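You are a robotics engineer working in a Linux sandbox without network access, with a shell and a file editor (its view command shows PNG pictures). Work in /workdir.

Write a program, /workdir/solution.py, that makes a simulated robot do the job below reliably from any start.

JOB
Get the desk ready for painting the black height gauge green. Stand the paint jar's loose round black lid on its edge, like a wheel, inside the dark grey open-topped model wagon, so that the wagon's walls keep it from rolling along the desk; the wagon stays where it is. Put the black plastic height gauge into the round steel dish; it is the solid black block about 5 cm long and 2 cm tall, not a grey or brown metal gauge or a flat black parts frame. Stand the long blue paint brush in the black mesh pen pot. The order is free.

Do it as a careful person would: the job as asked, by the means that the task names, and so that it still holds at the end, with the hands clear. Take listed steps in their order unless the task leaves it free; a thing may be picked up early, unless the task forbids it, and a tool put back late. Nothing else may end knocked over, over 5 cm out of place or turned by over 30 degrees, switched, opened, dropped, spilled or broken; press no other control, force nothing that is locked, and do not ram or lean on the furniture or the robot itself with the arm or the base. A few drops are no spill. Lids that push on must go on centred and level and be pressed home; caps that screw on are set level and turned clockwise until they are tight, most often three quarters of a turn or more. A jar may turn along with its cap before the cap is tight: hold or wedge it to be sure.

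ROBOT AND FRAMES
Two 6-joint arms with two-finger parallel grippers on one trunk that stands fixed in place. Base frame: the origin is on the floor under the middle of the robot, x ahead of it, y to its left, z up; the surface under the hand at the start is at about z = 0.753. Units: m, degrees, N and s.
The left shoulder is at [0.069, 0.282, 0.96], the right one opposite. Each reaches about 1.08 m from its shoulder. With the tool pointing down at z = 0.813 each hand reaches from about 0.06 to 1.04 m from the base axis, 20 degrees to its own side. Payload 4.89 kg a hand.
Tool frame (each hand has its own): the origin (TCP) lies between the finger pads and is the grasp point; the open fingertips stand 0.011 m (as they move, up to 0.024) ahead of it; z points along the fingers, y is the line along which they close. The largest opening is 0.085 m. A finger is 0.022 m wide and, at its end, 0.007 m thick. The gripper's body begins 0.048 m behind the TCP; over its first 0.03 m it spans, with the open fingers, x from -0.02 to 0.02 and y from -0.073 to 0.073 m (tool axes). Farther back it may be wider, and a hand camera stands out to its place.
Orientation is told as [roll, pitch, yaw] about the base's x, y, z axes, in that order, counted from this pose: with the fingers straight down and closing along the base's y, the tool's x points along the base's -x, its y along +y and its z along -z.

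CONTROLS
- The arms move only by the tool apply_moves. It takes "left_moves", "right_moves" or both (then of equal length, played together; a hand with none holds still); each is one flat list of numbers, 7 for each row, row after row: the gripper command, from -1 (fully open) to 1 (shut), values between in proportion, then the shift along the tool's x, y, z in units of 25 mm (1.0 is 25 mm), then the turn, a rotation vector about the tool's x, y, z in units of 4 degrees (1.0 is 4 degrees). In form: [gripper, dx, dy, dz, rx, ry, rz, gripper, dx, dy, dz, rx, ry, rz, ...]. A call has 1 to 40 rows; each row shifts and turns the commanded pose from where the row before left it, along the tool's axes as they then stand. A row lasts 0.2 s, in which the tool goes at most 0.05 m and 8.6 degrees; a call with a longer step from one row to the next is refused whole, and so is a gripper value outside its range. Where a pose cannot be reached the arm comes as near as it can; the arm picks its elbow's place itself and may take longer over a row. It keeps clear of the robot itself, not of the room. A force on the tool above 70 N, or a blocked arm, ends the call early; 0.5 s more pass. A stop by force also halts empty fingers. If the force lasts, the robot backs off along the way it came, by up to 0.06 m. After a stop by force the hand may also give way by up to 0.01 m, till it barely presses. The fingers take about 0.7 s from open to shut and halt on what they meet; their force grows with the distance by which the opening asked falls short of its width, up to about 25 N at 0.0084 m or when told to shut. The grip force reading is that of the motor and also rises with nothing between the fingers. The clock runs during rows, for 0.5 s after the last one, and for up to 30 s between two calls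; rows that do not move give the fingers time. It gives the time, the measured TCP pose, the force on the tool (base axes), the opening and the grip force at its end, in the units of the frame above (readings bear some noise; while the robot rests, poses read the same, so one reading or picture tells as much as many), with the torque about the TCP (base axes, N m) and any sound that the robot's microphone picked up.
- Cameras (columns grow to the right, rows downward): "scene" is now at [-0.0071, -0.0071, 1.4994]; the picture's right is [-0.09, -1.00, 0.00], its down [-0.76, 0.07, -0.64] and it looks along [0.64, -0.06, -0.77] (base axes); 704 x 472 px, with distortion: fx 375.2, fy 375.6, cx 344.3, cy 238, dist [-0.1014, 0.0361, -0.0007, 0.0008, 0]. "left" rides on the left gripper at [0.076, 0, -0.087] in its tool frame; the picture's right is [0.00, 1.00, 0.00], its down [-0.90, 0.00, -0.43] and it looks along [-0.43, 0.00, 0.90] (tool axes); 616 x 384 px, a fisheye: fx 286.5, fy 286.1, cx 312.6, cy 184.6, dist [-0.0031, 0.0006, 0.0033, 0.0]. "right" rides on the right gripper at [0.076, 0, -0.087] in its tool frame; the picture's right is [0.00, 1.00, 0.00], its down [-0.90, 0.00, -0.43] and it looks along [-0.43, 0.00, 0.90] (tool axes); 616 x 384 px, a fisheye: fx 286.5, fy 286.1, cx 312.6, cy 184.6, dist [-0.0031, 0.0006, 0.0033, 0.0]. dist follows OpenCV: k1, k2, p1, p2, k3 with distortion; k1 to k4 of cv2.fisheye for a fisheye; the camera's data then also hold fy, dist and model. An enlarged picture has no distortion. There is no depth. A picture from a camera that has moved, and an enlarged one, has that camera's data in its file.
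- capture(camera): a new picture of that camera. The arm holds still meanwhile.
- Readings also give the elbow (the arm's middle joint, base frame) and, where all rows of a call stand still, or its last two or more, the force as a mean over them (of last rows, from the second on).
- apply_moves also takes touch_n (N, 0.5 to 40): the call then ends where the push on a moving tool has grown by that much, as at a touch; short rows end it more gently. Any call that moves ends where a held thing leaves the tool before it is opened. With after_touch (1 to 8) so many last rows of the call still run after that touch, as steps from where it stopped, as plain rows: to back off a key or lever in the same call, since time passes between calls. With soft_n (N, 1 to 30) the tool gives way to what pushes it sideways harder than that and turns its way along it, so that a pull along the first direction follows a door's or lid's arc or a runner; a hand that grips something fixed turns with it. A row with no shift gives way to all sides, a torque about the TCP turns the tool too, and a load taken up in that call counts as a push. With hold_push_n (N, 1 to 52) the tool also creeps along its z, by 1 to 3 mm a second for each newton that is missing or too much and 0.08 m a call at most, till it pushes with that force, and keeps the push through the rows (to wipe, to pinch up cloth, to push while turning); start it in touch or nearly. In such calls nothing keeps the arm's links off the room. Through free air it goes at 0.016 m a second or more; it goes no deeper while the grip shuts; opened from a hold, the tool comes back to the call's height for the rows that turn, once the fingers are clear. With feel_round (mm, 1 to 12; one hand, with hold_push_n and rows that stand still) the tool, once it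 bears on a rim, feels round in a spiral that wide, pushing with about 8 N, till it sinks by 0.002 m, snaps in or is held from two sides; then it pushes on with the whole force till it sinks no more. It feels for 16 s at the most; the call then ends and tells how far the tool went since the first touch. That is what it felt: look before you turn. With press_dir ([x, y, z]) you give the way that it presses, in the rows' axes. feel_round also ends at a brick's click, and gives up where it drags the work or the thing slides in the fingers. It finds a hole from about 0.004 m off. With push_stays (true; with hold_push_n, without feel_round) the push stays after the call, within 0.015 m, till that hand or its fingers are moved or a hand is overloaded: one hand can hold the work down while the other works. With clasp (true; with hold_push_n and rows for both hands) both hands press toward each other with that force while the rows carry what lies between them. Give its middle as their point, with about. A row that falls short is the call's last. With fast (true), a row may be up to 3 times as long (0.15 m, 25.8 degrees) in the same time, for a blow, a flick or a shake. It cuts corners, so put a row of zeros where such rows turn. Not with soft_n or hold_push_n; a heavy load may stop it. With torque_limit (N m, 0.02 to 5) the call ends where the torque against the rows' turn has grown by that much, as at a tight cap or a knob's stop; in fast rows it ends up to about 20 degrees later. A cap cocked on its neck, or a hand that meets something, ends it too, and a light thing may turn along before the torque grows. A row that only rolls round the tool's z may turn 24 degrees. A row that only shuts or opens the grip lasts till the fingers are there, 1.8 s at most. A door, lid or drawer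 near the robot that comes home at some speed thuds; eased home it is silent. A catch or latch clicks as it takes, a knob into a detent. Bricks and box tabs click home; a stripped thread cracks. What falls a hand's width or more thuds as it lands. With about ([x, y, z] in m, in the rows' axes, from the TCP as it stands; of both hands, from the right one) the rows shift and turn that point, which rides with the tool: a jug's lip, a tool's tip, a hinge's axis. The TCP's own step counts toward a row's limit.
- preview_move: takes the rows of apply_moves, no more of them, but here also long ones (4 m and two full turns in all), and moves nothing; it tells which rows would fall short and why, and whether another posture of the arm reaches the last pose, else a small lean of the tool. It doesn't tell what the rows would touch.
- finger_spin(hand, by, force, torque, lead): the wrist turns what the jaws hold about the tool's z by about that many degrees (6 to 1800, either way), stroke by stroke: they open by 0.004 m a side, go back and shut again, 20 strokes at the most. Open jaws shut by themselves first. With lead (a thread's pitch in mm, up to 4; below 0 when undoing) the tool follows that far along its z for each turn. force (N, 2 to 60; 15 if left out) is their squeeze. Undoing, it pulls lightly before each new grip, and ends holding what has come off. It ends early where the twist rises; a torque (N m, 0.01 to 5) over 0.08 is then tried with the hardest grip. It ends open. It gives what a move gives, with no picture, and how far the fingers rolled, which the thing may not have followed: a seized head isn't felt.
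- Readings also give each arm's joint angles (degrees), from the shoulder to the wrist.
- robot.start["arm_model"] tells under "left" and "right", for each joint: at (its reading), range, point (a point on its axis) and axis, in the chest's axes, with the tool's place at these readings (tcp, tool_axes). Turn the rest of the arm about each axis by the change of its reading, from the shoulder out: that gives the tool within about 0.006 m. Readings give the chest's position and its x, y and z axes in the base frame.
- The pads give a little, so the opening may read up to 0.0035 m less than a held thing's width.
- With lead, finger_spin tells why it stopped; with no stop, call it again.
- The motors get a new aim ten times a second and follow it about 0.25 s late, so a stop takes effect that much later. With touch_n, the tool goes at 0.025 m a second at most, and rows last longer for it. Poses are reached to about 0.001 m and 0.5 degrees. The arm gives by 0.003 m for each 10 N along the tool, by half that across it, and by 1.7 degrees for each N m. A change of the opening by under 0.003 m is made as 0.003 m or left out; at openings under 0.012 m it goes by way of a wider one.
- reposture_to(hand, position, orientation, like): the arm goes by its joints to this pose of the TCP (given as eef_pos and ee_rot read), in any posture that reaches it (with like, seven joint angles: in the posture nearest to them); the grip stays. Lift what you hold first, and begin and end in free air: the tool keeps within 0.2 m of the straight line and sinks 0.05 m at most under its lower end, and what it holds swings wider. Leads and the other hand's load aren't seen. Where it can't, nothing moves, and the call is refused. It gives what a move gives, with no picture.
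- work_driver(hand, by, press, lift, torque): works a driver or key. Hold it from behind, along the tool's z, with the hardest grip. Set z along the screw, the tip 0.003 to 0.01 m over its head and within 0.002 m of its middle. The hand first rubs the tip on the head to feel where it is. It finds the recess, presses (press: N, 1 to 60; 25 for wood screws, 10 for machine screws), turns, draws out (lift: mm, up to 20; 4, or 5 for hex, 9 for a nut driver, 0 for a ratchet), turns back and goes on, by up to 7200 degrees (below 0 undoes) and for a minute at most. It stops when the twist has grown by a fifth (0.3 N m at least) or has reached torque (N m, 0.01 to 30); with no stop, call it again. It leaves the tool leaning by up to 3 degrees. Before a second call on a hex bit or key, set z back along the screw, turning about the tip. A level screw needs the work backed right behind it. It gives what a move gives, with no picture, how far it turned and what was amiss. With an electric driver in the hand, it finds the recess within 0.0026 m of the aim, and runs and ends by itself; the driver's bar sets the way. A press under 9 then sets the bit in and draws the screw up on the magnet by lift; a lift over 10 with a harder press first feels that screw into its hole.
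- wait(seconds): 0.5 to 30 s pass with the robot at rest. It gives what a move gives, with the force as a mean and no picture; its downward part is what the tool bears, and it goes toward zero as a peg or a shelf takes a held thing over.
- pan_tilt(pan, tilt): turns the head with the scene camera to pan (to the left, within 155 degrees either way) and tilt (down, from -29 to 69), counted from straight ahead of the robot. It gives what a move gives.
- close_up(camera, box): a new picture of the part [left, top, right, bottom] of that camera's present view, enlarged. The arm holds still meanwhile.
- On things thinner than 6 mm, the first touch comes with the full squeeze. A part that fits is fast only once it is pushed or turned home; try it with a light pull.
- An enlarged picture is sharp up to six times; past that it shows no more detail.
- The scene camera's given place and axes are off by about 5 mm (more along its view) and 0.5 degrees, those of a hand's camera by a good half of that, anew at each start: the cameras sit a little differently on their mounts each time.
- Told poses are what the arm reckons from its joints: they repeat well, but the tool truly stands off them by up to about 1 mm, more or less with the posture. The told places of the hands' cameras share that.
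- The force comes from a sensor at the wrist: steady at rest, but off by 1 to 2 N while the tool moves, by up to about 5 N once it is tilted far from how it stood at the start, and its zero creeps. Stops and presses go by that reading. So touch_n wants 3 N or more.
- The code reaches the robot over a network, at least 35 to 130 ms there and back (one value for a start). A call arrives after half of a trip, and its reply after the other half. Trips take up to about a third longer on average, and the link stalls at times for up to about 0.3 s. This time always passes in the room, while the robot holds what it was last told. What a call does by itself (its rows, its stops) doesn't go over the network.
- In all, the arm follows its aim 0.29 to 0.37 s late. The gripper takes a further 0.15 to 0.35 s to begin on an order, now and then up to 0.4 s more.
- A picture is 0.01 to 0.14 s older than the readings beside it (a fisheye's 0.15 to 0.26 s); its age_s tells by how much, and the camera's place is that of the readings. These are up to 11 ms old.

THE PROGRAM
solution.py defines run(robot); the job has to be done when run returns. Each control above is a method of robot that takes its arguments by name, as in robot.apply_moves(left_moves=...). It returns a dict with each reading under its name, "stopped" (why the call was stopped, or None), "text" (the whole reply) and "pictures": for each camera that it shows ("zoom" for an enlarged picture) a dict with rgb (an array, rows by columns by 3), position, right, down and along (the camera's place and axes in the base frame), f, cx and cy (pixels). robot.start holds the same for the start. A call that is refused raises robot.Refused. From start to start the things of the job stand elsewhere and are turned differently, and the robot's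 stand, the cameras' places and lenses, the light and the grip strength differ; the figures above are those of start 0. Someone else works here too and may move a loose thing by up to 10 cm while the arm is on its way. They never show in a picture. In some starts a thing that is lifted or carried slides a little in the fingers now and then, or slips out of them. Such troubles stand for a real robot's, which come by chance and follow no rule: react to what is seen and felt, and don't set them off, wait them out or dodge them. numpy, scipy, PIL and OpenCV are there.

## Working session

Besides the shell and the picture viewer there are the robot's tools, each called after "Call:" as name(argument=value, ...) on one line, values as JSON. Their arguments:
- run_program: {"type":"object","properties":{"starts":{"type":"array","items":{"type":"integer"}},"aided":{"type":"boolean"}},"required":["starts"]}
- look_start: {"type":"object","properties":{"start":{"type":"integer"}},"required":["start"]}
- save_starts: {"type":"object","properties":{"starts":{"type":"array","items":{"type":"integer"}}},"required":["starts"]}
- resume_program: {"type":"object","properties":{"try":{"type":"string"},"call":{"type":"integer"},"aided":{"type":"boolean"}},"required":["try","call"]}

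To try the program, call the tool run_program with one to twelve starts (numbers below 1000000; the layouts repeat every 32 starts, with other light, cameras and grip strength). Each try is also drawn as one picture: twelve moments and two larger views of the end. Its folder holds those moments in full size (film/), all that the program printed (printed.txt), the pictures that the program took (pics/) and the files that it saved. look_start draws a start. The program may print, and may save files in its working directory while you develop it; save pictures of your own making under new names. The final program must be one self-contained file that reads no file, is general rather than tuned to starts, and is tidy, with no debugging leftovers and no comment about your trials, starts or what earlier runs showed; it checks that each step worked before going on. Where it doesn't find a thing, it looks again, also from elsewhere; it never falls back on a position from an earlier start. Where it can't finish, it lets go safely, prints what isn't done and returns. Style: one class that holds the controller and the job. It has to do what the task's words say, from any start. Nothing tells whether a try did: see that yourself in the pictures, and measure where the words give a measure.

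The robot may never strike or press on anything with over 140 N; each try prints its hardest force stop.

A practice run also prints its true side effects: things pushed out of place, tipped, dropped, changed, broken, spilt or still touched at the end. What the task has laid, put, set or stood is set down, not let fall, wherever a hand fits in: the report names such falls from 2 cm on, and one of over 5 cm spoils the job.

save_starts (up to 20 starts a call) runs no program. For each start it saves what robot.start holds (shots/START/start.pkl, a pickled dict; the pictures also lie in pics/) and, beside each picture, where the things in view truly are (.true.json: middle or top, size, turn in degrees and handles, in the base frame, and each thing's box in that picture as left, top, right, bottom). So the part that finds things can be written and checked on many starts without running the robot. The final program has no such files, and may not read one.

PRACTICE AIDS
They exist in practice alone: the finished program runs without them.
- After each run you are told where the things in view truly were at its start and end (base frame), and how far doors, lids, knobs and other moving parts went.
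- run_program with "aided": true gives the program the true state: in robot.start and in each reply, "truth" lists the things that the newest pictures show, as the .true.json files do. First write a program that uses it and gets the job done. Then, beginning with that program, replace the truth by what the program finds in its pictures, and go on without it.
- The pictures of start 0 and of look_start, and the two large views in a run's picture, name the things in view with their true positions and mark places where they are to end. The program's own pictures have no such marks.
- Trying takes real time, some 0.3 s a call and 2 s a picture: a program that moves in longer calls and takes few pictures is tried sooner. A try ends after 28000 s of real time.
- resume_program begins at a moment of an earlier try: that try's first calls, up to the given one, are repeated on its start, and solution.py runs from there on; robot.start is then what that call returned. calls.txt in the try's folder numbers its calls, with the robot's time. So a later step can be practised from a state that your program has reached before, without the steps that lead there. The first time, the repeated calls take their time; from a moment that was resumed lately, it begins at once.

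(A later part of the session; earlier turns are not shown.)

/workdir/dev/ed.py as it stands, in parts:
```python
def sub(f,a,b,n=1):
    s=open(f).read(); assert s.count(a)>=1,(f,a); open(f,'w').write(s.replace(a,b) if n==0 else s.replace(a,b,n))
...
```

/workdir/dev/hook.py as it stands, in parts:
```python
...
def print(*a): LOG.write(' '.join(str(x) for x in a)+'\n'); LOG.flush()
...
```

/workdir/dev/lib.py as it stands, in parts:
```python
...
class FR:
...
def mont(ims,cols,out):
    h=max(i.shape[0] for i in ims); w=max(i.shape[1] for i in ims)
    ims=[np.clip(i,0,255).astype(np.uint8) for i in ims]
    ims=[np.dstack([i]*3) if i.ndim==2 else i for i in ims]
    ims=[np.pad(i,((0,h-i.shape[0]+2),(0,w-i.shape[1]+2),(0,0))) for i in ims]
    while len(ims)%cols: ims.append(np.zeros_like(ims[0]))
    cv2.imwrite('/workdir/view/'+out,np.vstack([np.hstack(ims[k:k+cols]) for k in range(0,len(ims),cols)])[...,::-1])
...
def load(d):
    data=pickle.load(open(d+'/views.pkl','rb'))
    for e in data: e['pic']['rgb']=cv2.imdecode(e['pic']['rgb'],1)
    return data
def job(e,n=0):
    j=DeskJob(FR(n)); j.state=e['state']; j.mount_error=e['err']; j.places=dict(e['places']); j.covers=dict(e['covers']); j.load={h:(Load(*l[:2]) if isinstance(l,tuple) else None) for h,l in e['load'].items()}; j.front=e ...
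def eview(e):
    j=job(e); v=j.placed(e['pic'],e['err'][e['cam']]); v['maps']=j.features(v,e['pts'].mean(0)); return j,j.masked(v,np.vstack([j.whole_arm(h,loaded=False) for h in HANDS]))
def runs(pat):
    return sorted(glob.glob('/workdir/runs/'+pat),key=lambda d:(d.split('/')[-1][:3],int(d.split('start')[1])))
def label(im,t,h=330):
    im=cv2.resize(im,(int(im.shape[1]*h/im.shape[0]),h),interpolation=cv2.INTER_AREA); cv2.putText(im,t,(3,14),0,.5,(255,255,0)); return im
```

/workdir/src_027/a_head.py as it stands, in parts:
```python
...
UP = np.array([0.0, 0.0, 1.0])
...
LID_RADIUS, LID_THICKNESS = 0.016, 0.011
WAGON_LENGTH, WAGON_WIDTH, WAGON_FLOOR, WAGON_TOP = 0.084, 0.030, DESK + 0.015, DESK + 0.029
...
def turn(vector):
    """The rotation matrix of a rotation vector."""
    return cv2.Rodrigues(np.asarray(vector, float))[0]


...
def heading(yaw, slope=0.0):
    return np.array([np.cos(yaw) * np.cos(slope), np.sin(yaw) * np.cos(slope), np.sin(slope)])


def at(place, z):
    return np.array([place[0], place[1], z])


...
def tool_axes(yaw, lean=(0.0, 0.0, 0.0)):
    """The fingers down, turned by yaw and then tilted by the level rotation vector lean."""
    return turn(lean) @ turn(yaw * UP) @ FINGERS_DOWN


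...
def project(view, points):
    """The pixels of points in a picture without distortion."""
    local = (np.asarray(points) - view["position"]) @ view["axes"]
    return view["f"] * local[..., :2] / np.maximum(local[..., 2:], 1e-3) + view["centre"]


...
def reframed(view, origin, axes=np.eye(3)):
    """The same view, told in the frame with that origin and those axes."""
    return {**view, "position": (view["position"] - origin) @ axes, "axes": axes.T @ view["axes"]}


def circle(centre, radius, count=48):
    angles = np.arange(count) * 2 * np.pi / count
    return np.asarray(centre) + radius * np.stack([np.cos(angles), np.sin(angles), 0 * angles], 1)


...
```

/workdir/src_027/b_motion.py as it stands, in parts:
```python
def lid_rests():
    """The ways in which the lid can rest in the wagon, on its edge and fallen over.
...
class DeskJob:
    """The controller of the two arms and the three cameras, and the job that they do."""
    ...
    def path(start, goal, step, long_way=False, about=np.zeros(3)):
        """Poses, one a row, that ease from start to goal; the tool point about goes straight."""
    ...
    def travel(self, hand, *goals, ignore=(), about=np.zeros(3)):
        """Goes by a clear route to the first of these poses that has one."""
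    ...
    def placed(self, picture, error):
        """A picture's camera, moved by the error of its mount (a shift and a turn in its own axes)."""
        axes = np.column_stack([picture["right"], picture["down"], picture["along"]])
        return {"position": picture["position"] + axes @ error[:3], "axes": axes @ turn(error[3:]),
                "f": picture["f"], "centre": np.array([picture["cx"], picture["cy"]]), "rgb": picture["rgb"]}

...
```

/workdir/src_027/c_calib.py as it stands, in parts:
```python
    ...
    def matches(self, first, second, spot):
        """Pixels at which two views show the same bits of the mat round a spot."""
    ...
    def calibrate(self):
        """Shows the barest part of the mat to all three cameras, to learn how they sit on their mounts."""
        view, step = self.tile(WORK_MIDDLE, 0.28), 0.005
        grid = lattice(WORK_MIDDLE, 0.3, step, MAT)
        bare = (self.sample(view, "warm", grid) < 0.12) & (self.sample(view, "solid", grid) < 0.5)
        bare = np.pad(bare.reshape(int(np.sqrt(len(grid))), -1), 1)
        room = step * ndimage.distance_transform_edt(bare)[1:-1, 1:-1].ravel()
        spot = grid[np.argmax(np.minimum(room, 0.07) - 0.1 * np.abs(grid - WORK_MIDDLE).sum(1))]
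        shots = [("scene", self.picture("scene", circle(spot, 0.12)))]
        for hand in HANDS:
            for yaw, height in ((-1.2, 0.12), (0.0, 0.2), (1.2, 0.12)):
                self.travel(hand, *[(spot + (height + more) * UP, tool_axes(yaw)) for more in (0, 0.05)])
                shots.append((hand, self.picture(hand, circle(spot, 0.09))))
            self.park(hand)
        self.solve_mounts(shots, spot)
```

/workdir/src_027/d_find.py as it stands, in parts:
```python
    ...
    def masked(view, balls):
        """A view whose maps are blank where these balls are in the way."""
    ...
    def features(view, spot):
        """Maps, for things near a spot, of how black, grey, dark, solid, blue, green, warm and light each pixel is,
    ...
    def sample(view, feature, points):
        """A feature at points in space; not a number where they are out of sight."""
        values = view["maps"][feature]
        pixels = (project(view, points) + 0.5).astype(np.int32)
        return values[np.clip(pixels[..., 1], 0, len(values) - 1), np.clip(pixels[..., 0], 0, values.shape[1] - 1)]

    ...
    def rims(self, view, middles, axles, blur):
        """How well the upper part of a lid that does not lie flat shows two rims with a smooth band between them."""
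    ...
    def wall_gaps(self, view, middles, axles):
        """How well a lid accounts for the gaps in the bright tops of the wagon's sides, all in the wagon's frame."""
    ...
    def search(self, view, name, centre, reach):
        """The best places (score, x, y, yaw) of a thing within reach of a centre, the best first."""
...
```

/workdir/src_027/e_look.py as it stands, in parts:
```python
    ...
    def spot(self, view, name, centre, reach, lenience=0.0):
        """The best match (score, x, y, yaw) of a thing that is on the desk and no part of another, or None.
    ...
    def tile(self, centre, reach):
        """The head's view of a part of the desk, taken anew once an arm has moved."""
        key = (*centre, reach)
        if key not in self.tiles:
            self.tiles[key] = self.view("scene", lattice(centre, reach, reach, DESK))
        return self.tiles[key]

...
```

```bash
cd /workdir/dev; cat > lcl.py <<'EOF'
from lib import *
import json
def dataset():
    L=pickle.load(open('/workdir/dev/lc2.pkl','rb'))
    for e in L: e['pic']['rgb']=cv2.imdecode(e['pic']['rgb'],1)
    b=[e for e in L if e['run']=='028_214'][0]
    for i,cam in((105,'scene'),(110,'left')):
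        p=json.load(open('/workdir/runs/027_start214/pics/%d_zoom.json'%i)); p={k:np.array(v) for k,v in p.items()}
        p['rgb']=cv2.imread('/workdir/runs/027_start214/pics/%d_zoom.png'%i)[...,::-1].copy()
        L.append({**b,'pic':p,'cam':cam,'cls':'empty','run':'027_214'})
    return L
def prep(e):
    j,v=eview(e); j.places['wagon']=e['wagon']; j.covers={}
    m=j.spot(v,'wagon',e['wagon'],0.01,lenience=0.15)
    w=np.array(m[1:]) if m else e['wagon']
    return j,reframed(v,at(w,0),turn(w[2]*UP)),m
if __name__=='__main__':
    out=[]
    for e in dataset():
        j,v,m=prep(e)
        # crop maps to keep the file small
        v['maps']={k:v['maps'][k].astype(np.float16) for k in('light','warm','dark','black','solid','grey')}
        out.append(dict(run=e['run'],cam=e['cam'],cls=e['cls'],loc=e['loc'],view=v,m=m))
    pickle.dump(out,open('/workdir/dev/lc3.pkl','wb'))
EOF
time python3 lcl.py; ls -la lc3.pkl
cat > t_k1.py <<'EOF'
from lib import *
L=pickle.load(open('lc3.pkl','rb')); j=DeskJob(FR(0))
alongs=np.linspace(-1,1,35)*(WAGON_LENGTH/2-LID_RADIUS); R=lid_rests(); res=[]
for e in L:
    v=e['view']; v['maps']={k:m.astype(np.float32) for k,m in v['maps'].items()}; row=[]
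    for rests in R:
        mid=(rests[:,:3]+alongs[:,None,None]*heading(0.)).reshape(-1,3); ax=np.tile(rests[:,3:],(35,1))
        r,g=j.rims(v,mid,ax,0.0012),j.wall_gaps(v,mid,ax); k=(r+.45*g).argmax(); row.append((r[k]+.45*g[k],r[k],g[k]))
    res.append((e['cam']=='scene',e['cls'],max(row[0][0],row[1][0]) if e['cls']=='empty' else row[0][0],e['run'],row,e['m'] and e['m'][0]))
for sc in(True,False):
    for cls in('empty','up','fallen'):
        rs=sorted([r for r in res if r[:2]==(sc,cls)],key=lambda r:r[2],reverse=cls!='up')
        print('scene' if sc else 'hand',cls,len(rs))
        for r in rs[:7]: print('   ',r[3],np.round(r[4],2).tolist(),r[5] and round(r[5],2))
EOF
time python3 t_k1.py
```

```text
-rw-r--r-- 1 agent agent 1153041521 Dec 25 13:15 lc3.pkl
scene empty 63
    024_29 [[0.54, 0.54, 0.0], [0.79, 0.79, 0.0]] 0.93
    021_76 [[0.75, 0.75, 0.0], [0.11, 0.42, -0.69]] 0.94
    013_44 [[0.73, 0.73, 0.0], [0.12, 0.4, -0.62]] 0.95
    025_61 [[0.55, 0.55, 0.0], [0.66, 0.66, 0.0]] 0.91
    015_45 [[0.63, 0.63, 0.0], [0.55, 0.55, 0.0]] 0.86
    021_77 [[0.62, 0.62, 0.0], [0.56, 0.56, 0.0]] 0.88
    028_214 [[0.61, 0.61, 0.0], [0.3, 0.3, 0.0]] 0.85
scene up 67
    018_47 [[0.69, 0.69, 0.0], [0.36, 0.66, -0.66]] 0.9
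    026_55 [[0.72, 0.72, 0.0], [0.51, 0.72, -0.46]] 0.91
    025_59 [[0.72, 0.72, 0.0], [0.24, 0.61, -0.81]] 0.92
    015_43 [[0.74, 0.71, 0.06], [0.44, 0.67, -0.5]] 0.92
    014_47 [[0.75, 0.71, 0.09], [0.51, 0.67, -0.37]] 0.92
    020_68 [[0.75, 0.78, -0.06], [0.34, 0.68, -0.75]] 0.91
    026_58 [[0.76, 0.76, 0.0], [0.32, 0.57, -0.56]] 0.71
scene fallen 23
    014_41 [[0.79, 0.46, 0.75], [1.26, 0.94, 0.71]] 0.69
    019_38 [[0.77, 0.52, 0.56], [1.19, 0.97, 0.49]] 0.66
    015_41 [[0.76, 0.45, 0.69], [1.3, 0.98, 0.72]] 0.74
    015_50 [[0.74, 0.57, 0.38], [1.02, 0.83, 0.44]] 0.63
    013_39 [[0.73, 0.5, 0.52], [1.03, 0.81, 0.49]] 0.84
    013_41 [[0.73, 0.73, 0.0], [0.95, 0.83, 0.27]] 0.9
    014_47 [[0.72, 0.49, 0.52], [1.18, 0.92, 0.58]] 0.88
hand empty 18
    027_214 [[0.87, 0.87, 0.0], [0.16, 0.44, -0.62]] 0.88
    022_82 [[0.82, 0.82, 0.0], [0.18, 0.49, -0.69]] 0.93
    016_46 [[0.69, 0.77, -0.19], [0.27, 0.55, -0.62]] 0.97
    018_45 [[0.61, 0.61, 0.0], [0.37, 0.65, -0.62]] 0.93
    025_20 [[0.57, 0.57, 0.0], [0.32, 0.66, -0.75]] 0.9
    012_5 [[0.51, 0.51, 0.0], [0.33, 0.58, -0.56]] 0.98
    018_51 [[0.51, 0.51, 0.0], [0.28, 0.62, -0.75]] 0.88
hand up 28
    022_83 [[0.64, 0.64, 0.0], [0.39, 0.73, -0.75]] 0.94
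    019_41 [[0.65, 0.65, 0.0], [0.36, 0.64, -0.63]] 0.91
    020_70 [[0.66, 0.66, 0.0], [0.29, 0.58, -0.62]] 0.95
    017_40 [[0.66, 0.66, 0.0], [0.54, 0.61, -0.17]] 0.9
    026_54 [[0.68, 0.68, 0.0], [0.22, 0.53, -0.69]] 0.86
    015_41 [[0.71, 0.71, 0.0], [0.32, 0.63, -0.69]] 0.9
    019_38 [[0.71, 0.71, 0.0], [0.29, 0.57, -0.62]] 0.99
hand fallen 22
    014_33 [[0.9, 0.56, 0.76], [1.34, 1.0, 0.76]] 0.85
    014_41 [[0.86, 0.5, 0.79], [1.34, 0.96, 0.84]] 0.62
    019_43 [[0.74, 0.45, 0.62], [1.22, 0.96, 0.58]] 0.79
    014_35 [[0.72, 0.51, 0.48], [1.07, 0.91, 0.35]] 0.85
    015_44 [[0.72, 0.41, 0.69], [1.25, 0.96, 0.64]] 0.78
    014_39 [[0.71, 0.43, 0.62], [1.22, 1.0, 0.49]] 0.87
    019_50 [[0.71, 0.42, 0.65], [1.14, 0.84, 0.65]] 0.87
real	0m56.945s
user	0m53.748s
sys	0m2.423s

real	1m48.539s
user	2m5.692s
sys	0m3.865s
```

```bash
cd /workdir/dev; cat > t_k2.py <<'EOF'
from lib import *
L=pickle.load(open('lc3.pkl','rb')); j=DeskJob(FR(0))
alongs=np.linspace(-1,1,35)*(WAGON_LENGTH/2-LID_RADIUS); R=lid_rests()
want=[('024_29',1,'empty'),('021_76',1,'empty'),('013_44',1,'empty'),('015_45',1,'empty'),('027_214',1,'empty'),('027_214',0,'empty'),('022_82',0,'empty'),('016_46',0,'empty'),
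('018_47',1,'up'),('026_55',1,'up'),('025_59',1,'up'),('026_58',1,'up'),('022_83',0,'up'),('019_41',0,'up'),('020_70',0,'up'),('026_54',0,'up')]
ims=[]
for n,sc,cls in want:
    e=[e for e in L if e['run']==n and (e['cam']=='scene')==sc and e['cls']==cls][0]
    v=e['view']; v['maps']={k:m.astype(np.float32) for k,m in v['maps'].items()}; best=[]
    for rests in R:
        mid=(rests[:,:3]+alongs[:,None,None]*heading(0.)).reshape(-1,3); ax=np.tile(rests[:,3:],(35,1))
        s=j.rims(v,mid,ax,0.0012)+.45*j.wall_gaps(v,mid,ax); k=s.argmax(); best.append((s[k],mid[k],ax[k]))
    s,m,a=max(best,key=lambda b:b[0])
    im=(255*(v['rgb']/255.)**0.6).astype(np.uint8).copy(); l=np.cross(a,UP); l/=np.linalg.norm(l); sp=circle(np.zeros(3),1,28)[:,:2]@np.stack([l,np.cross(a,l)])
    for sd in(-1,1):
        for p in project(v,m+0.016*sp+sd*0.0055*a): cv2.circle(im,tuple(p.astype(int)),1,(255,0,0) if sd>0 else (0,255,0),-1)
    x,y=project(v,WAGON_TOP*UP).astype(int); r=int(0.06*v['f']/np.linalg.norm(v['position']-WAGON_TOP*UP))
    im=np.pad(im,((r,r),(r,r),(0,0)))[y:y+2*r,x:x+2*r]
    ims.append(label(im.copy(),'%s %s %.2f'%(n,cls,s),330))
mont(ims,4,'s.png')
EOF
python3 t_k2.py
```

```text
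(no output)
```

View /workdir/view/s.png

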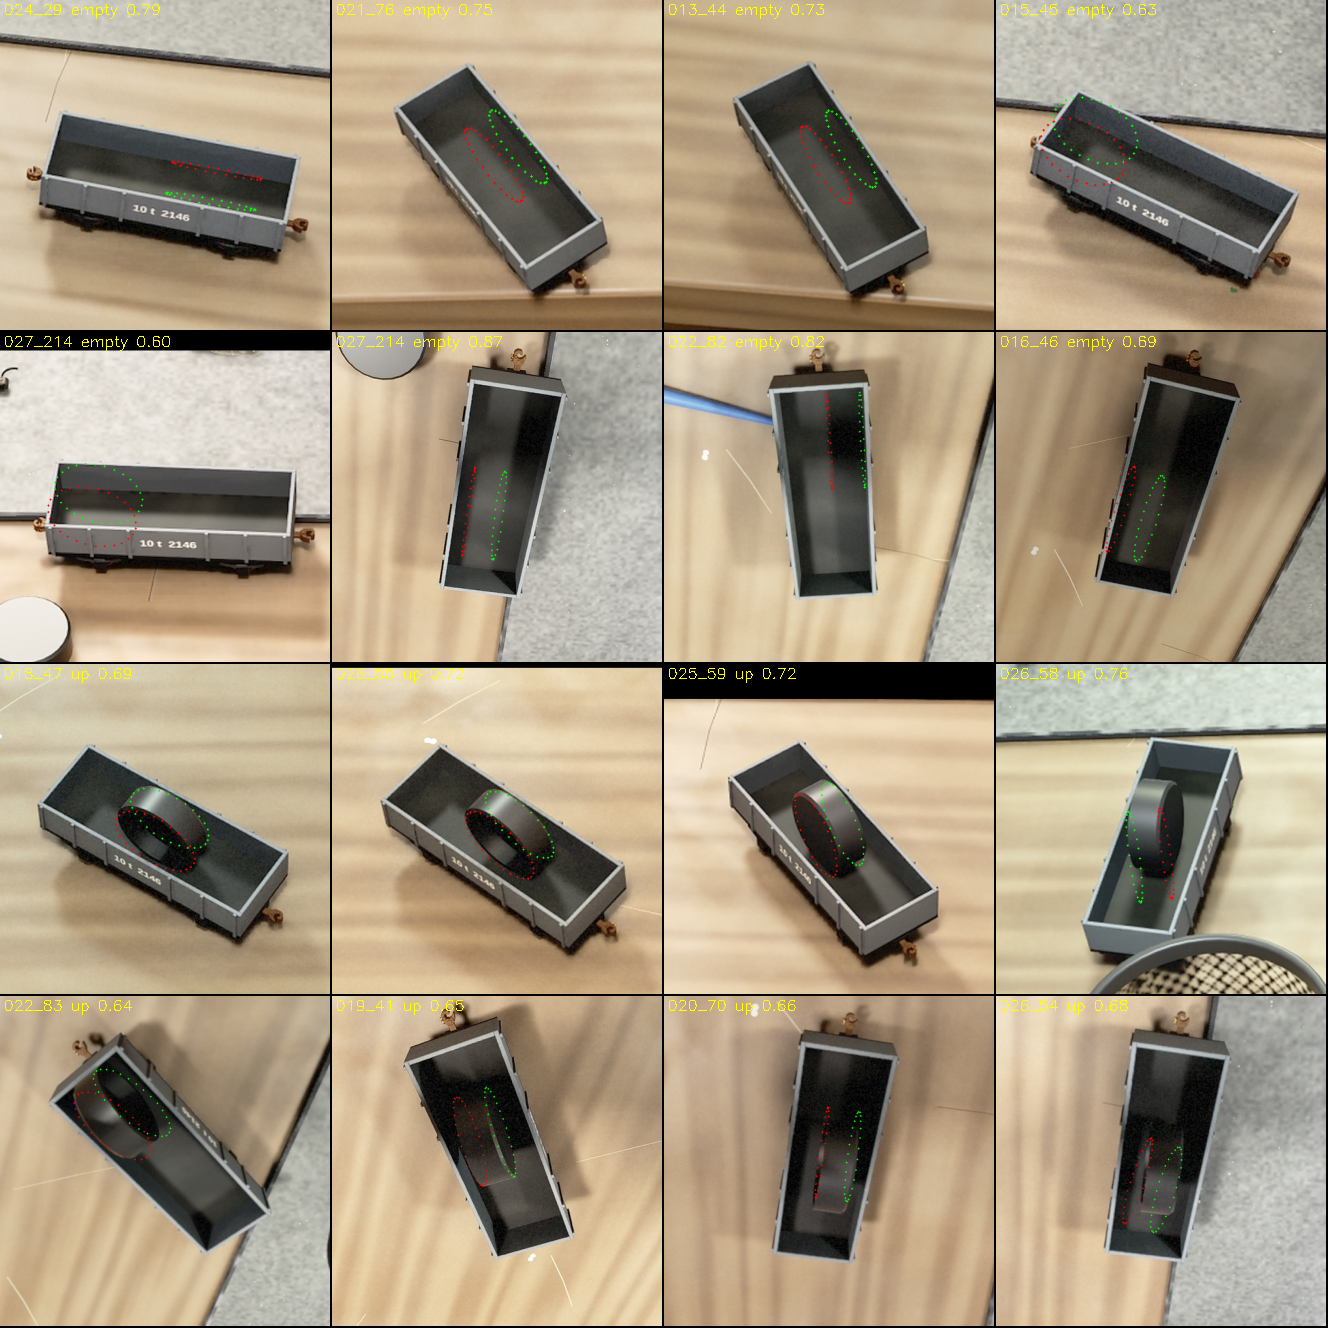

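```bash
cd /workdir/dev; cat > t_k3.py <<'EOF'
from lib import *
import json
b=[e for e in pickle.load(open('/workdir/runs/028_start214/views.pkl','rb')) if e['call']==96][0]
for i in list(range(94,106))+[110]:
    p=json.load(open('/workdir/runs/027_start214/pics/%03d_zoom.json'%i)); p={k:np.array(v) for k,v in p.items()}
    p['rgb']=cv2.imread('/workdir/runs/027_start214/pics/%03d_zoom.png'%i)[...,::-1].copy()
    cam='scene' if p['position'][2]>1.4 else 'left'
    j=job(b); v=j.placed(p,b['err'][cam]); c=np.array([0.575,0.123,0.76]); px=project(v,c)
    if not(0<px[0]<p['rgb'].shape[1] and 0<px[1]<p['rgb'].shape[0]): print(i,'out'); continue
    v['maps']=j.features(v,c); v=j.masked(v,np.array([[0,0,-5,.01]]))
    print(i,cam,int(p['f']),p['rgb'][int(px[1]),int(px[0])],[np.round(j.search(v,n,c,0.02)[0],3) for n in('lid','wheel')],'warm %.2f'%j.sample(v,'warm',c[None])[0])
EOF
python3 t_k3.py; cat x_drop.py; sed -n '/def ring/,/return sorted(found/p' ../src/d_find.py
```

```text
94 scene 4114 [227 221 209] [array([0.38 , 0.574, 0.124, 0.   ]), array([0.489, 0.566, 0.121, 1.782])] warm 0.04
95 out
96 out
97 scene 920 [230 223 211] [array([0.918, 0.574, 0.124, 0.   ]), array([0.643, 0.566, 0.122, 1.791])] warm 0.04
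98 out
99 scene 4096 [228 222 210] [array([0.715, 0.574, 0.124, 0.   ]), array([0.504, 0.567, 0.122, 1.862])] warm 0.04
100 scene 889 [230 224 212] [array([0.914, 0.574, 0.124, 0.   ]), array([0.658, 0.566, 0.122, 1.751])] warm 0.04
101 scene 4096 [227 221 209] [array([0.882, 0.574, 0.123, 0.   ]), array([0.6  , 0.566, 0.122, 1.888])] warm 0.04
102 scene 1493 [228 222 211] [array([0.946, 0.574, 0.124, 0.   ]), array([0.7  , 0.562, 0.121, 1.782])] warm 0.04
103 out
104 out
105 scene 3569 [229 222 211] [array([0.365, 0.574, 0.123, 0.   ]), array([0.457, 0.566, 0.121, 1.781])] warm 0.04
110 left 759 [150 146 141] [array([0.83 , 0.575, 0.124, 0.   ]), array([0.433, 0.573, 0.126, 2.326])] warm 0.03

DROPS={'lid':(1,0.7,22),'wheel':(1,0.8,30),'gauge':(1,0.7,40),'brush':(2,0.8,55)}
def extra(j,log,wrapm,T):
    rng=np.random.default_rng(); left={k:v[0] for k,v in DROPS.items()}; clock={}; real=j.play
    def play(hand,poses,**o):
        l=j.load[hand]
        if not l or j.opening[hand]!=0 or j.opening[OTHER[hand]]==0 or len(poses)<2 or 'touch_n' in o and o['touch_n']<4: return real(hand,poses,**o)
        key=(l.name,hand,sum(j.tries.values()))
        if key not in clock: clock[key]=int(rng.integers(6,DROPS[l.name][2]+6)) if left[l.name] and rng.random()<DROPS[l.name][1] else 10**6
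        k=clock[key]; clock[key]-=len(poses)
        if k>=len(poses) or k>35: 
            clock[key]=max(clock[key],0); return real(hand,poses,**o)
        left[l.name]-=1; j.tiles.clear()
        ps=(poses+poses[-1:]*3)[:k+3]; rows=j.moves(hand,ps)[hand+'_moves']
        for i in range(k,len(ps)): rows[7*i]=float(1-2*(j.state[hand+'_opening']+0.02)/WIDEST)
        j.state=j.robot.apply_moves(**{hand+'_moves':rows}); j.state=j.robot.wait(seconds=1.0); real(hand,[j.pose(hand)])
        log('DROP',l.name,np.round(poses[k][0],3),'lean %.0f'%np.degrees(np.linalg.norm(yaw_and_lean(poses[k][1])[1])))
        return 'forced drop'
    j.play=play
    def ring(self, view, feature, places, radius, z):
        return self.sample(view, feature, self.spread(places, circle(z * UP, radius, 40)))

    def pot_score(self, view, places, blur):
        rim, outside, inside = (self.ring(view, "black", places, POT_RADIUS + d * (0.003 + blur), POT_TOP)
                                for d in (0, 1, -1))
        floor, beside = (self.ring(view, "black", places, share * POT_RADIUS, POT_FLOOR) for share in (0.6, 1.3))
        return 0.7 * self.average(rim - (outside + inside) / 2) + 0.5 * self.average(floor - beside)

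    def dish_score(self, view, places, blur):
        def line(radius, z):
            lights = [self.ring(view, "light", places, radius + d * max(blur, 0.001), z) for d in (-1, 0, 1)]
            return self.average(np.minimum(np.ptp(lights, axis=0) / 0.25, 1))

        outside, inside = (self.ring(view, "warm", places, DISH_RADIUS + d * (blur + 0.001), DISH_TOP) for d in (1, -1))
        steel = self.average(np.clip((outside - inside) / 0.08, -1, 1))
        lines = line(DISH_RADIUS, DISH_TOP) + line(DISH_FLOOR_RADIUS, DISH_FLOOR) - line(0.045, DISH_FLOOR)
        return 0.6 * steel + 0.3 * lines

    def brush_score(self, view, places, blur):
        """The handle is a blue line of a known length that thickens toward the ferrule."""
        def points(along, across):
            line = np.outer(along - BRUSH_LENGTH / 2, heading(0.0, self.slopes["brush"]))
            return self.spread(places, np.vstack([line + [0, side, DESK + BRUSH_RADIUS] for side in across]))

        def blue(along, across):
            return self.average(self.sample(view, "blue", points(along, across)))

        def rod(along):
            return self.average(self.contrast(view, points(along, (0, 0)), points(along, (-0.008, 0.008))))

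        handle = np.linspace(0.005, BRUSH_HANDLE - 0.005, 16)
        near, across = (-0.001, 0, 0.001), np.linspace(-0.006, 0.006, 13)
        line = blue(handle, [0]) - blue(handle, (-0.009, 0.009))
        thin, thick = blue(handle[:4], across), blue(handle[-5:-1], across)
        taper = np.clip(4 * (thick - thin) / (thick + thin + 0.05), -1, 1)
        ends = sum(blue(end - way * blur * np.array([1, 3]), near) - blue(end + way * blur * np.array([1, 3]), near)
                   for end, way in ((0, -1), (BRUSH_HANDLE, 1)))
        beyond = np.linspace(0.006, 0.024, 3)
        return 0.5 * line + 0.2 * taper + 0.11 * ends + 0.1 * (rod(BRUSH_HANDLE + beyond) - rod(-beyond))

    def handle_score(self, view, ends, ways):
        """How well the brush's blue handle runs from these ends in space along these ways, and no farther."""
        def blue(lengths):
            return self.average(self.sample(view, "blue", ends[..., None, :] + ways[..., None, :] * lengths[:, None]))

        near = np.array([0.001, 0.003, 0.005])
        return (0.7 * blue(np.linspace(0.004, BRUSH_HANDLE - 0.004, 24)) + 0.3 * (blue(near) - blue(-near))
                - 0.15 * blue(BRUSH_HANDLE + 0.002 + near))

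    def search(self, view, name, centre, reach):
        """The best places (score, x, y, yaw) of a thing within reach of a centre, the best first."""
        feature, z, period, _, length = KINDS[name][:5]
        score, step = getattr(self, name + "_score"), 0.004
        grid = lattice(centre, reach, step, z)
        grid = grid[self.sample(view, feature, grid) > 0.4 if feature else ~(self.sample(view, "warm", grid) > 0.25)]
        yaws = np.arange(0, period, 2.5 * step / length) if period else np.zeros(1)
        places = np.column_stack([np.repeat(grid[:, :2], len(yaws), 0), np.tile(yaws, len(grid))])
        scores = np.concatenate([[]] + [score(view, places[i:i + 5000], step) for i in range(0, len(places), 5000)])
        offsets = np.array(list(itertools.product(range(-2, 3), range(-2, 3), range(-2, 3) if period else [0])))
        found = []
        while len(found) < 6 and len(scores):
            place = places[scores.argmax()]
            rest = np.linalg.norm(places[:, :2] - place[:2], axis=1) > 0.015
            places, scores = places[rest], scores[rest]
            for fine in (0.002, 0.002, 0.001, 0.001, 0.0004):
                trials = place + offsets * fine * [1, 1, 1.5 / length]
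                values = score(view, trials, 1.6 * fine)
                place = trials[values >= values.max() - 0.005].mean(0)
            found.append((float(score(view, place[None], 0.002)[0]), *place))
        return sorted(found, reverse=True)
```

```bash
cd /workdir; cut -c1-190 runs/028_start218/log.txt | tail -n +151 | grep -v -E "see scene (jar|wagon)|brush None" | head -130; sed -n '/^Setback/p' runs/027_start218/printed.txt | wc -l
```

```text
   ~ truth 400 take>draw_clear>move pen pot [0.48, 0.103, 0.799] -> [0.491, 0.107, 0.799] -58.0 0
[400 495s] CLEAR [0.472 0.097 0.873]
[410 510s] held [-0.113  0.     0.005] [1.    0.    0.002]
[411 510s] see scene pot 0.82 (0.509 0.122 0) err +17.1 +14.6 +0 WRONG
[414 513s] held [-0.112  0.     0.006] [1.    0.    0.002]
[415 513s] see scene pot 0.89 (0.509 0.121 0) err +17.1 +14.2 +0 WRONG
[419 523s] feel left short 23.5 [0.5057 0.1012 0.8827]
Setback: the brush met something on the way down.
[421 526s] ASIDE left
   ~ truth 423 stand_back>put_aside>travel pen pot [0.492, 0.107, 0.799] -> [0.51, 0.206, 0.799] -28.0 0
[426 539s] feel left short 21.1 [0.5004 0.3595 0.7741]
[428 543s] released left
[433 547s] see scene pot 0.94 (0.528 0.222 0) err +18.2 +16.0 +0 WRONG
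[438 547s] see scene brush 0.97 (0.521 0.393 271) err +20.6 +20.2 -0 WRONG
[445 559s] check brush 2 False [0.5, 0.373, 0.755] 36
[449 562s] SLOPE 4 [0.498 0.377 4.706] [0.5, 0.373, 0.755] -89.0
[453 576s] see left brush 0.90 (0.499 0.368 270) err -1.2 -4.8 -1
[455 576s] see scene pot 0.96 (0.530 0.222 0) err +19.6 +16.0 +0 WRONG
[458 583s] feel left short 4.6 [0.4987 0.3483 0.7739]
[460 585s] shut left 0.0092
[460 585s] clear? [0.499 0.347 0.775] 0.0037
[460 585s] CLEAR [0.499 0.347 0.775]
[470 601s] held [-0.118  0.     0.012] [ 0.999  0.    -0.038]
[471 601s] see scene pot 0.94 (0.528 0.222 0) err +18.2 +16.0 +0 WRONG
[474 603s] held [-0.116  0.     0.012] [ 0.999  0.    -0.053]
[475 603s] see scene pot 0.95 (0.528 0.222 0) err +18.2 +16.0 +0 WRONG
Setback: the left hand stopped: stopped in row 22 (left hand): the force on the tool changed by as much as was asked; the commanded pose now lies on the row's line, as far along as the tool 
[479 614s] ASIDE left
   ~ truth 481 stand_back>put_aside>travel pen pot [0.51, 0.206, 0.799] -> [0.517, 0.207, 0.799] -27.0 0
[484 626s] feel left short 21.7 [6.196e-01 1.000e-04 7.747e-01]
[486 630s] released left
[495 634s] see scene brush 0.70 (0.641 0.075 94) err +22.2 +49.7 -177 WRONG
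[496 634s] see scene brush 0.95 (0.641 0.039 271) err +22.0 +13.8 -0 WRONG
[503 647s] check brush 2 False [0.619, 0.025, 0.755] 36
[507 651s] SLOPE 8 [0.616 0.03  4.692] [0.619, 0.025, 0.755] -89.0
[511 663s] see left brush 0.91 (0.617 0.025 269) err -2.1 +0.0 -2
[513 663s] see scene pot 0.96 (0.536 0.223 0) err +18.8 +16.0 +0 WRONG
[514 663s] see scene dish 0.97 (0.538 -0.240 0) err +19.4 +9.8 +0 WRONG
[518 671s] feel left short 0.7 [0.6165 0.0067 0.7769]
[520 674s] shut left 0.0079
[520 674s] clear? [0.616 0.006 0.779] 0.0220
[520 674s] CLEAR [0.616 0.006 0.779]
   ! stopped 521 pick>take>move stopped in row 6 (left hand): the held thing left the tool; the comman [[0.6164, 0.0063, 0.7935]] t 675.5
Setback: the left hand stopped: stopped in row 6 (left hand): the held thing left the tool; the commanded pose is now the measured one.
[524 681s] released left
[527 685s] check lid 1 True [0.626, 0.168, 0.781] 90
[528 685s] see scene gauge 0.88 (0.505 -0.229 63) err +16.2 +13.5 -12 WRONG
[528 685s] check gauge 1 True [0.489, -0.243, 0.774] 0
[535 695s] check brush 2 False [0.617, 0.025, 0.755] 36
[542 695s] see scene brush 0.93 (0.640 0.039 270) err +22.6 +13.6 +0 WRONG
[548 705s] check brush 2 False [0.617, 0.025, 0.755] 36
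[552 709s] SLOPE 8 [0.612 0.031 4.673] [0.617, 0.025, 0.755] -90.0
[556 721s] see left brush 0.84 (0.616 0.023 270) err -1.2 -1.6 -0
[558 721s] see scene pot 0.93 (0.536 0.223 0) err +19.4 +16.2 +0 WRONG
[559 721s] see scene dish 0.98 (0.538 -0.240 0) err +19.0 +10.2 +0 WRONG
[563 728s] feel left short 1.2 [ 0.6164 -0.0151  0.7805]
[565 731s] shut left 0.0
Setback: the brush is not properly in the left hand.
   ~ truth 567 stand_back>release>grip art brush [0.616, 0.025, 0.756] -> [0.611, 0.025, 0.755] -90.0 103
[568 737s] released left
[577 741s] see scene brush 0.96 (0.634 0.039 270) err +21.9 +13.4 +0 WRONG
[584 753s] check brush 2 False [0.612, 0.026, 0.754] 90
[588 757s] SLOPE 8 [0.61  0.031 4.68 ] [0.612, 0.026, 0.754] -90.0
[592 770s] see left brush 0.79 (0.611 0.026 269) err -0.5 +0.4 -1
[594 770s] see scene pot 0.85 (0.537 0.224 0) err +19.6 +16.7 +0 WRONG
[595 770s] see scene dish 0.95 (0.538 -0.240 0) err +19.2 +10.0 +0 WRONG
[599 778s] feel left short 0.9 [0.6114 0.0179 0.7747]
[601 780s] shut left 0.0089
[601 780s] clear? [0.611 0.017 0.776] 0.0189
[601 780s] CLEAR [0.611 0.017 0.776]
[611 792s] held [-0.105  0.    -0.008] [0.988 0.    0.156]
[612 792s] see scene pot 0.95 (0.536 0.223 0) err +18.6 +16.1 +0 WRONG
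[615 794s] held [-0.103  0.    -0.004] [0.992 0.    0.127]
[616 794s] see scene pot 0.93 (0.535 0.223 0) err +18.2 +16.5 +0 WRONG
Setback: the left hand stopped: stopped in row 22 (left hand): the force on the tool changed by as much as was asked; the commanded pose now lies on the row's line, as far along as the tool 
[620 804s] ASIDE left
   ~ truth 622 stand_back>put_aside>travel pen pot [0.517, 0.207, 0.799] -> [0.525, 0.209, 0.799] -25.0 0
[625 815s] feel left short 29.9 [0.6201 0.0298 0.7858]
Setback: the brush met something on the way down.
[627 819s] ASIDE left
[632 824s] feel left short 30.1 [0.6197 0.03   0.786 ]
Setback: the brush met something on the way down.
[634 828s] ASIDE left
[639 833s] feel left short 30.7 [0.6204 0.0297 0.7866]
Setback: the brush met something on the way down.
[641 837s] ASIDE left
[646 842s] feel left short 30.5 [0.6205 0.0297 0.7864]
Setback: the brush met something on the way down.
[648 846s] ASIDE left
[653 851s] feel left short 30.6 [0.6206 0.0305 0.7865]
Setback: the brush met something on the way down.
[655 855s] ASIDE left
[660 860s] feel left short 30.5 [0.6203 0.0298 0.7864]
Setback: the brush met something on the way down.
[662 864s] ASIDE left
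[667 869s] feel left short 30.4 [0.6198 0.0302 0.7863]
Setback: the brush met something on the way down.
[669 873s] ASIDE left
[674 878s] feel left short 30.6 [0.6197 0.0299 0.7865]
Setback: the brush met something on the way down.
[676 882s] ASIDE left
[681 887s] feel left short 30.5 [0.6198 0.0301 0.7864]
Setback: the brush met something on the way down.
[683 891s] ASIDE left
[688 896s] feel left short 30.8 [0.6201 0.0298 0.7867]
Setback: the brush met something on the way down.
Not done: the brush is not in the pot.
[689 898s] end cpu 139 [([0.628, 0.17, 0.781], 90), ([0.489, -0.243, 0.774], 0), ([0.62, 0.038, 0.766], 91)]
18
```

```bash
cd /workdir/dev; rm lc3.pkl; cat > t_k4.py <<'EOF'
from lib import *
seen=set()
for d in runs('01[6-9]_start*')+runs('02[0-9]_start*'):
    n=d.split('start')[1]
    if not os.path.exists(d+'/views.pkl') or n in seen: continue
    data=[e for e in pickle.load(open(d+'/views.pkl','rb')) if 'calibrate' in e['stack'] and 'view' not in e['stack']][:7]
    if len(data)<7 or data[4]['cam']!='right': continue
    seen.add(n)
    for e in data: e['pic']['rgb']=cv2.imdecode(e['pic']['rgb'],1)
    j=DeskJob(FR(0)); told=[j.placed(e['pic'],np.zeros(6)) for e in data]; spot=data[0]['pts'].mean(0)
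    print(n,np.round(spot[:2],2),[len(j.matches(told[0],told[b],spot)[0]) for b in range(1,7)],end=' | ')
    if len(seen)%2==0: print()
EOF
time python3 t_k4.py
```

```text
34 [ 0.72 -0.08] [133, 132, 118, 133, 133, 115] | 37 [ 0.72 -0.11] [137, 139, 127, 136, 139, 127] | 
40 [ 0.7  -0.01] [119, 126, 102, 119, 126, 107] | 42 [ 0.75 -0.07] [134, 135, 118, 135, 134, 120] | 
46 [ 0.7  -0.03] [135, 138, 117, 132, 137, 117] | 48 [ 0.71 -0.14] [124, 130, 114, 128, 134, 116] | 
39 [ 0.76 -0.03] [134, 136, 111, 132, 136, 119] | 45 [ 0.7  -0.08] [134, 133, 110, 134, 134, 115] | 
47 [ 0.7  -0.08] [136, 136, 117, 134, 136, 118] | 51 [ 0.71 -0.06] [133, 136, 123, 135, 138, 123] | 
33 [ 0.72 -0.06] [129, 135, 118, 129, 132, 117] | 35 [ 0.72 -0.07] [134, 137, 122, 135, 136, 121] | 
36 [ 0.65 -0.14] [125, 126, 109, 124, 127, 109] | 38 [ 0.7  -0.07] [125, 128, 106, 121, 127, 104] | 
41 [ 0.7  -0.08] [119, 122, 94, 120, 124, 102] | 43 [ 0.75 -0.08] [136, 136, 116, 133, 136, 118] | 
44 [ 0.76 -0.1 ] [134, 139, 122, 134, 141, 133] | 50 [ 0.7  -0.06] [135, 134, 122, 132, 136, 121] | 
64 [ 0.7  -0.15] [136, 140, 132, 137, 141, 130] | 65 [ 0.7  -0.06] [131, 135, 115, 133, 134, 118] | 
66 [ 0.7  -0.14] [138, 142, 127, 137, 141, 133] | 67 [ 0.72 -0.06] [128, 127, 113, 135, 133, 120] | 
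68 [ 0.64 -0.12] [126, 128, 109, 126, 130, 112] | 69 [ 0.72 -0.08] [134, 136, 120, 135, 137, 120] | 
70 [ 0.7  -0.06] [126, 127, 105, 129, 130, 104] | 71 [ 0.76 -0.03] [131, 135, 116, 130, 136, 113] | 
72 [ 0.77 -0.05] [132, 137, 119, 129, 136, 118] | 73 [ 0.72 -0.07] [118, 123, 108, 120, 125, 109] | 
74 [0.74 0.04] [120, 128, 87, 119, 126, 87] | 75 [ 0.77 -0.08] [134, 138, 122, 135, 138, 121] | 
76 [ 0.76 -0.11] [133, 140, 126, 136, 140, 130] | 77 [ 0.72 -0.08] [133, 131, 112, 133, 130, 112] | 
78 [ 0.7  -0.02] [134, 139, 120, 131, 135, 122] | 79 [ 0.68 -0.02] [127, 131, 102, 128, 132, 109] | 
80 [ 0.7  -0.01] [124, 131, 91, 123, 129, 86] | 81 [ 0.71 -0.08] [130, 136, 118, 130, 136, 119] | 
82 [ 0.7  -0.08] [136, 134, 119, 133, 132, 116] | 83 [ 0.71 -0.08] [135, 134, 114, 132, 133, 116] | 
20 [ 0.71 -0.07] [133, 134, 117, 134, 135, 117] | 29 [ 0.75 -0.06] [126, 129, 112, 125, 129, 112] | 
52 [ 0.71 -0.07] [133, 133, 118, 134, 132, 117] | 59 [ 0.77 -0.02] [129, 128, 119, 133, 135, 117] | 
61 [ 0.74 -0.06] [126, 125, 112, 122, 125, 114] | 84 [ 0.7  -0.08] [133, 135, 116, 136, 136, 120] | 
18 [ 0.71 -0.08] [134, 134, 119, 133, 135, 116] | 53 [ 0.7  -0.06] [127, 124, 105, 126, 124, 110] | 
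54 [ 0.7  -0.02] [130, 132, 113, 129, 134, 115] | 55 [ 0.71 -0.09] [134, 140, 124, 135, 140, 128] | 
56 [ 0.72 -0.06] [130, 126, 113, 128, 131, 112] | 57 [ 0.65 -0.06] [122, 129, 104, 121, 129, 109] | 
58 [ 0.75 -0.12] [136, 136, 115, 132, 135, 114] | 213 [ 0.7  -0.05] [124, 126, 106, 124, 126, 108] | 
214 [ 0.72 -0.02] [125, 134, 113, 128, 133, 113] | 
real	0m34.149s
user	0m34.680s
sys	0m1.086s
```

```bash
cd /workdir; cat dev/ed.py; cat > /tmp/e1.py <<'EOF'
exec(open('/workdir/dev/ed.py').read())
sub(Cc if 'Cc' in globals() else '/workdir/src/c_calib.py','''                self.travel(hand, *[(spot + (height + more) * UP, tool_axes(yaw)) for more in (0, 0.05)])
''','''                self.travel(hand, *[(spot + [-back, 0, height + more], tool_axes(yaw))
                                    for back in (0, 0.05, 0.1, 0.15) for more in (0, 0.05)])
''')
EOF
```

```text
def sub(f,a,b,n=1):
    s=open(f).read(); assert s.count(a)>=1,(f,a); open(f,'w').write(s.replace(a,b) if n==0 else s.replace(a,b,n))
def between(f,a,b,new):
    s=open(f).read(); i=s.index(a); k=s.index(b,i); open(f,'w').write(s[:i]+new+s[k:])
A,B,C,D,E,F=['/workdir/src/'+x for x in ('a_head.py','b_motion.py','c_calib.py','d_find.py','e_look.py','f_job.py')]
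```

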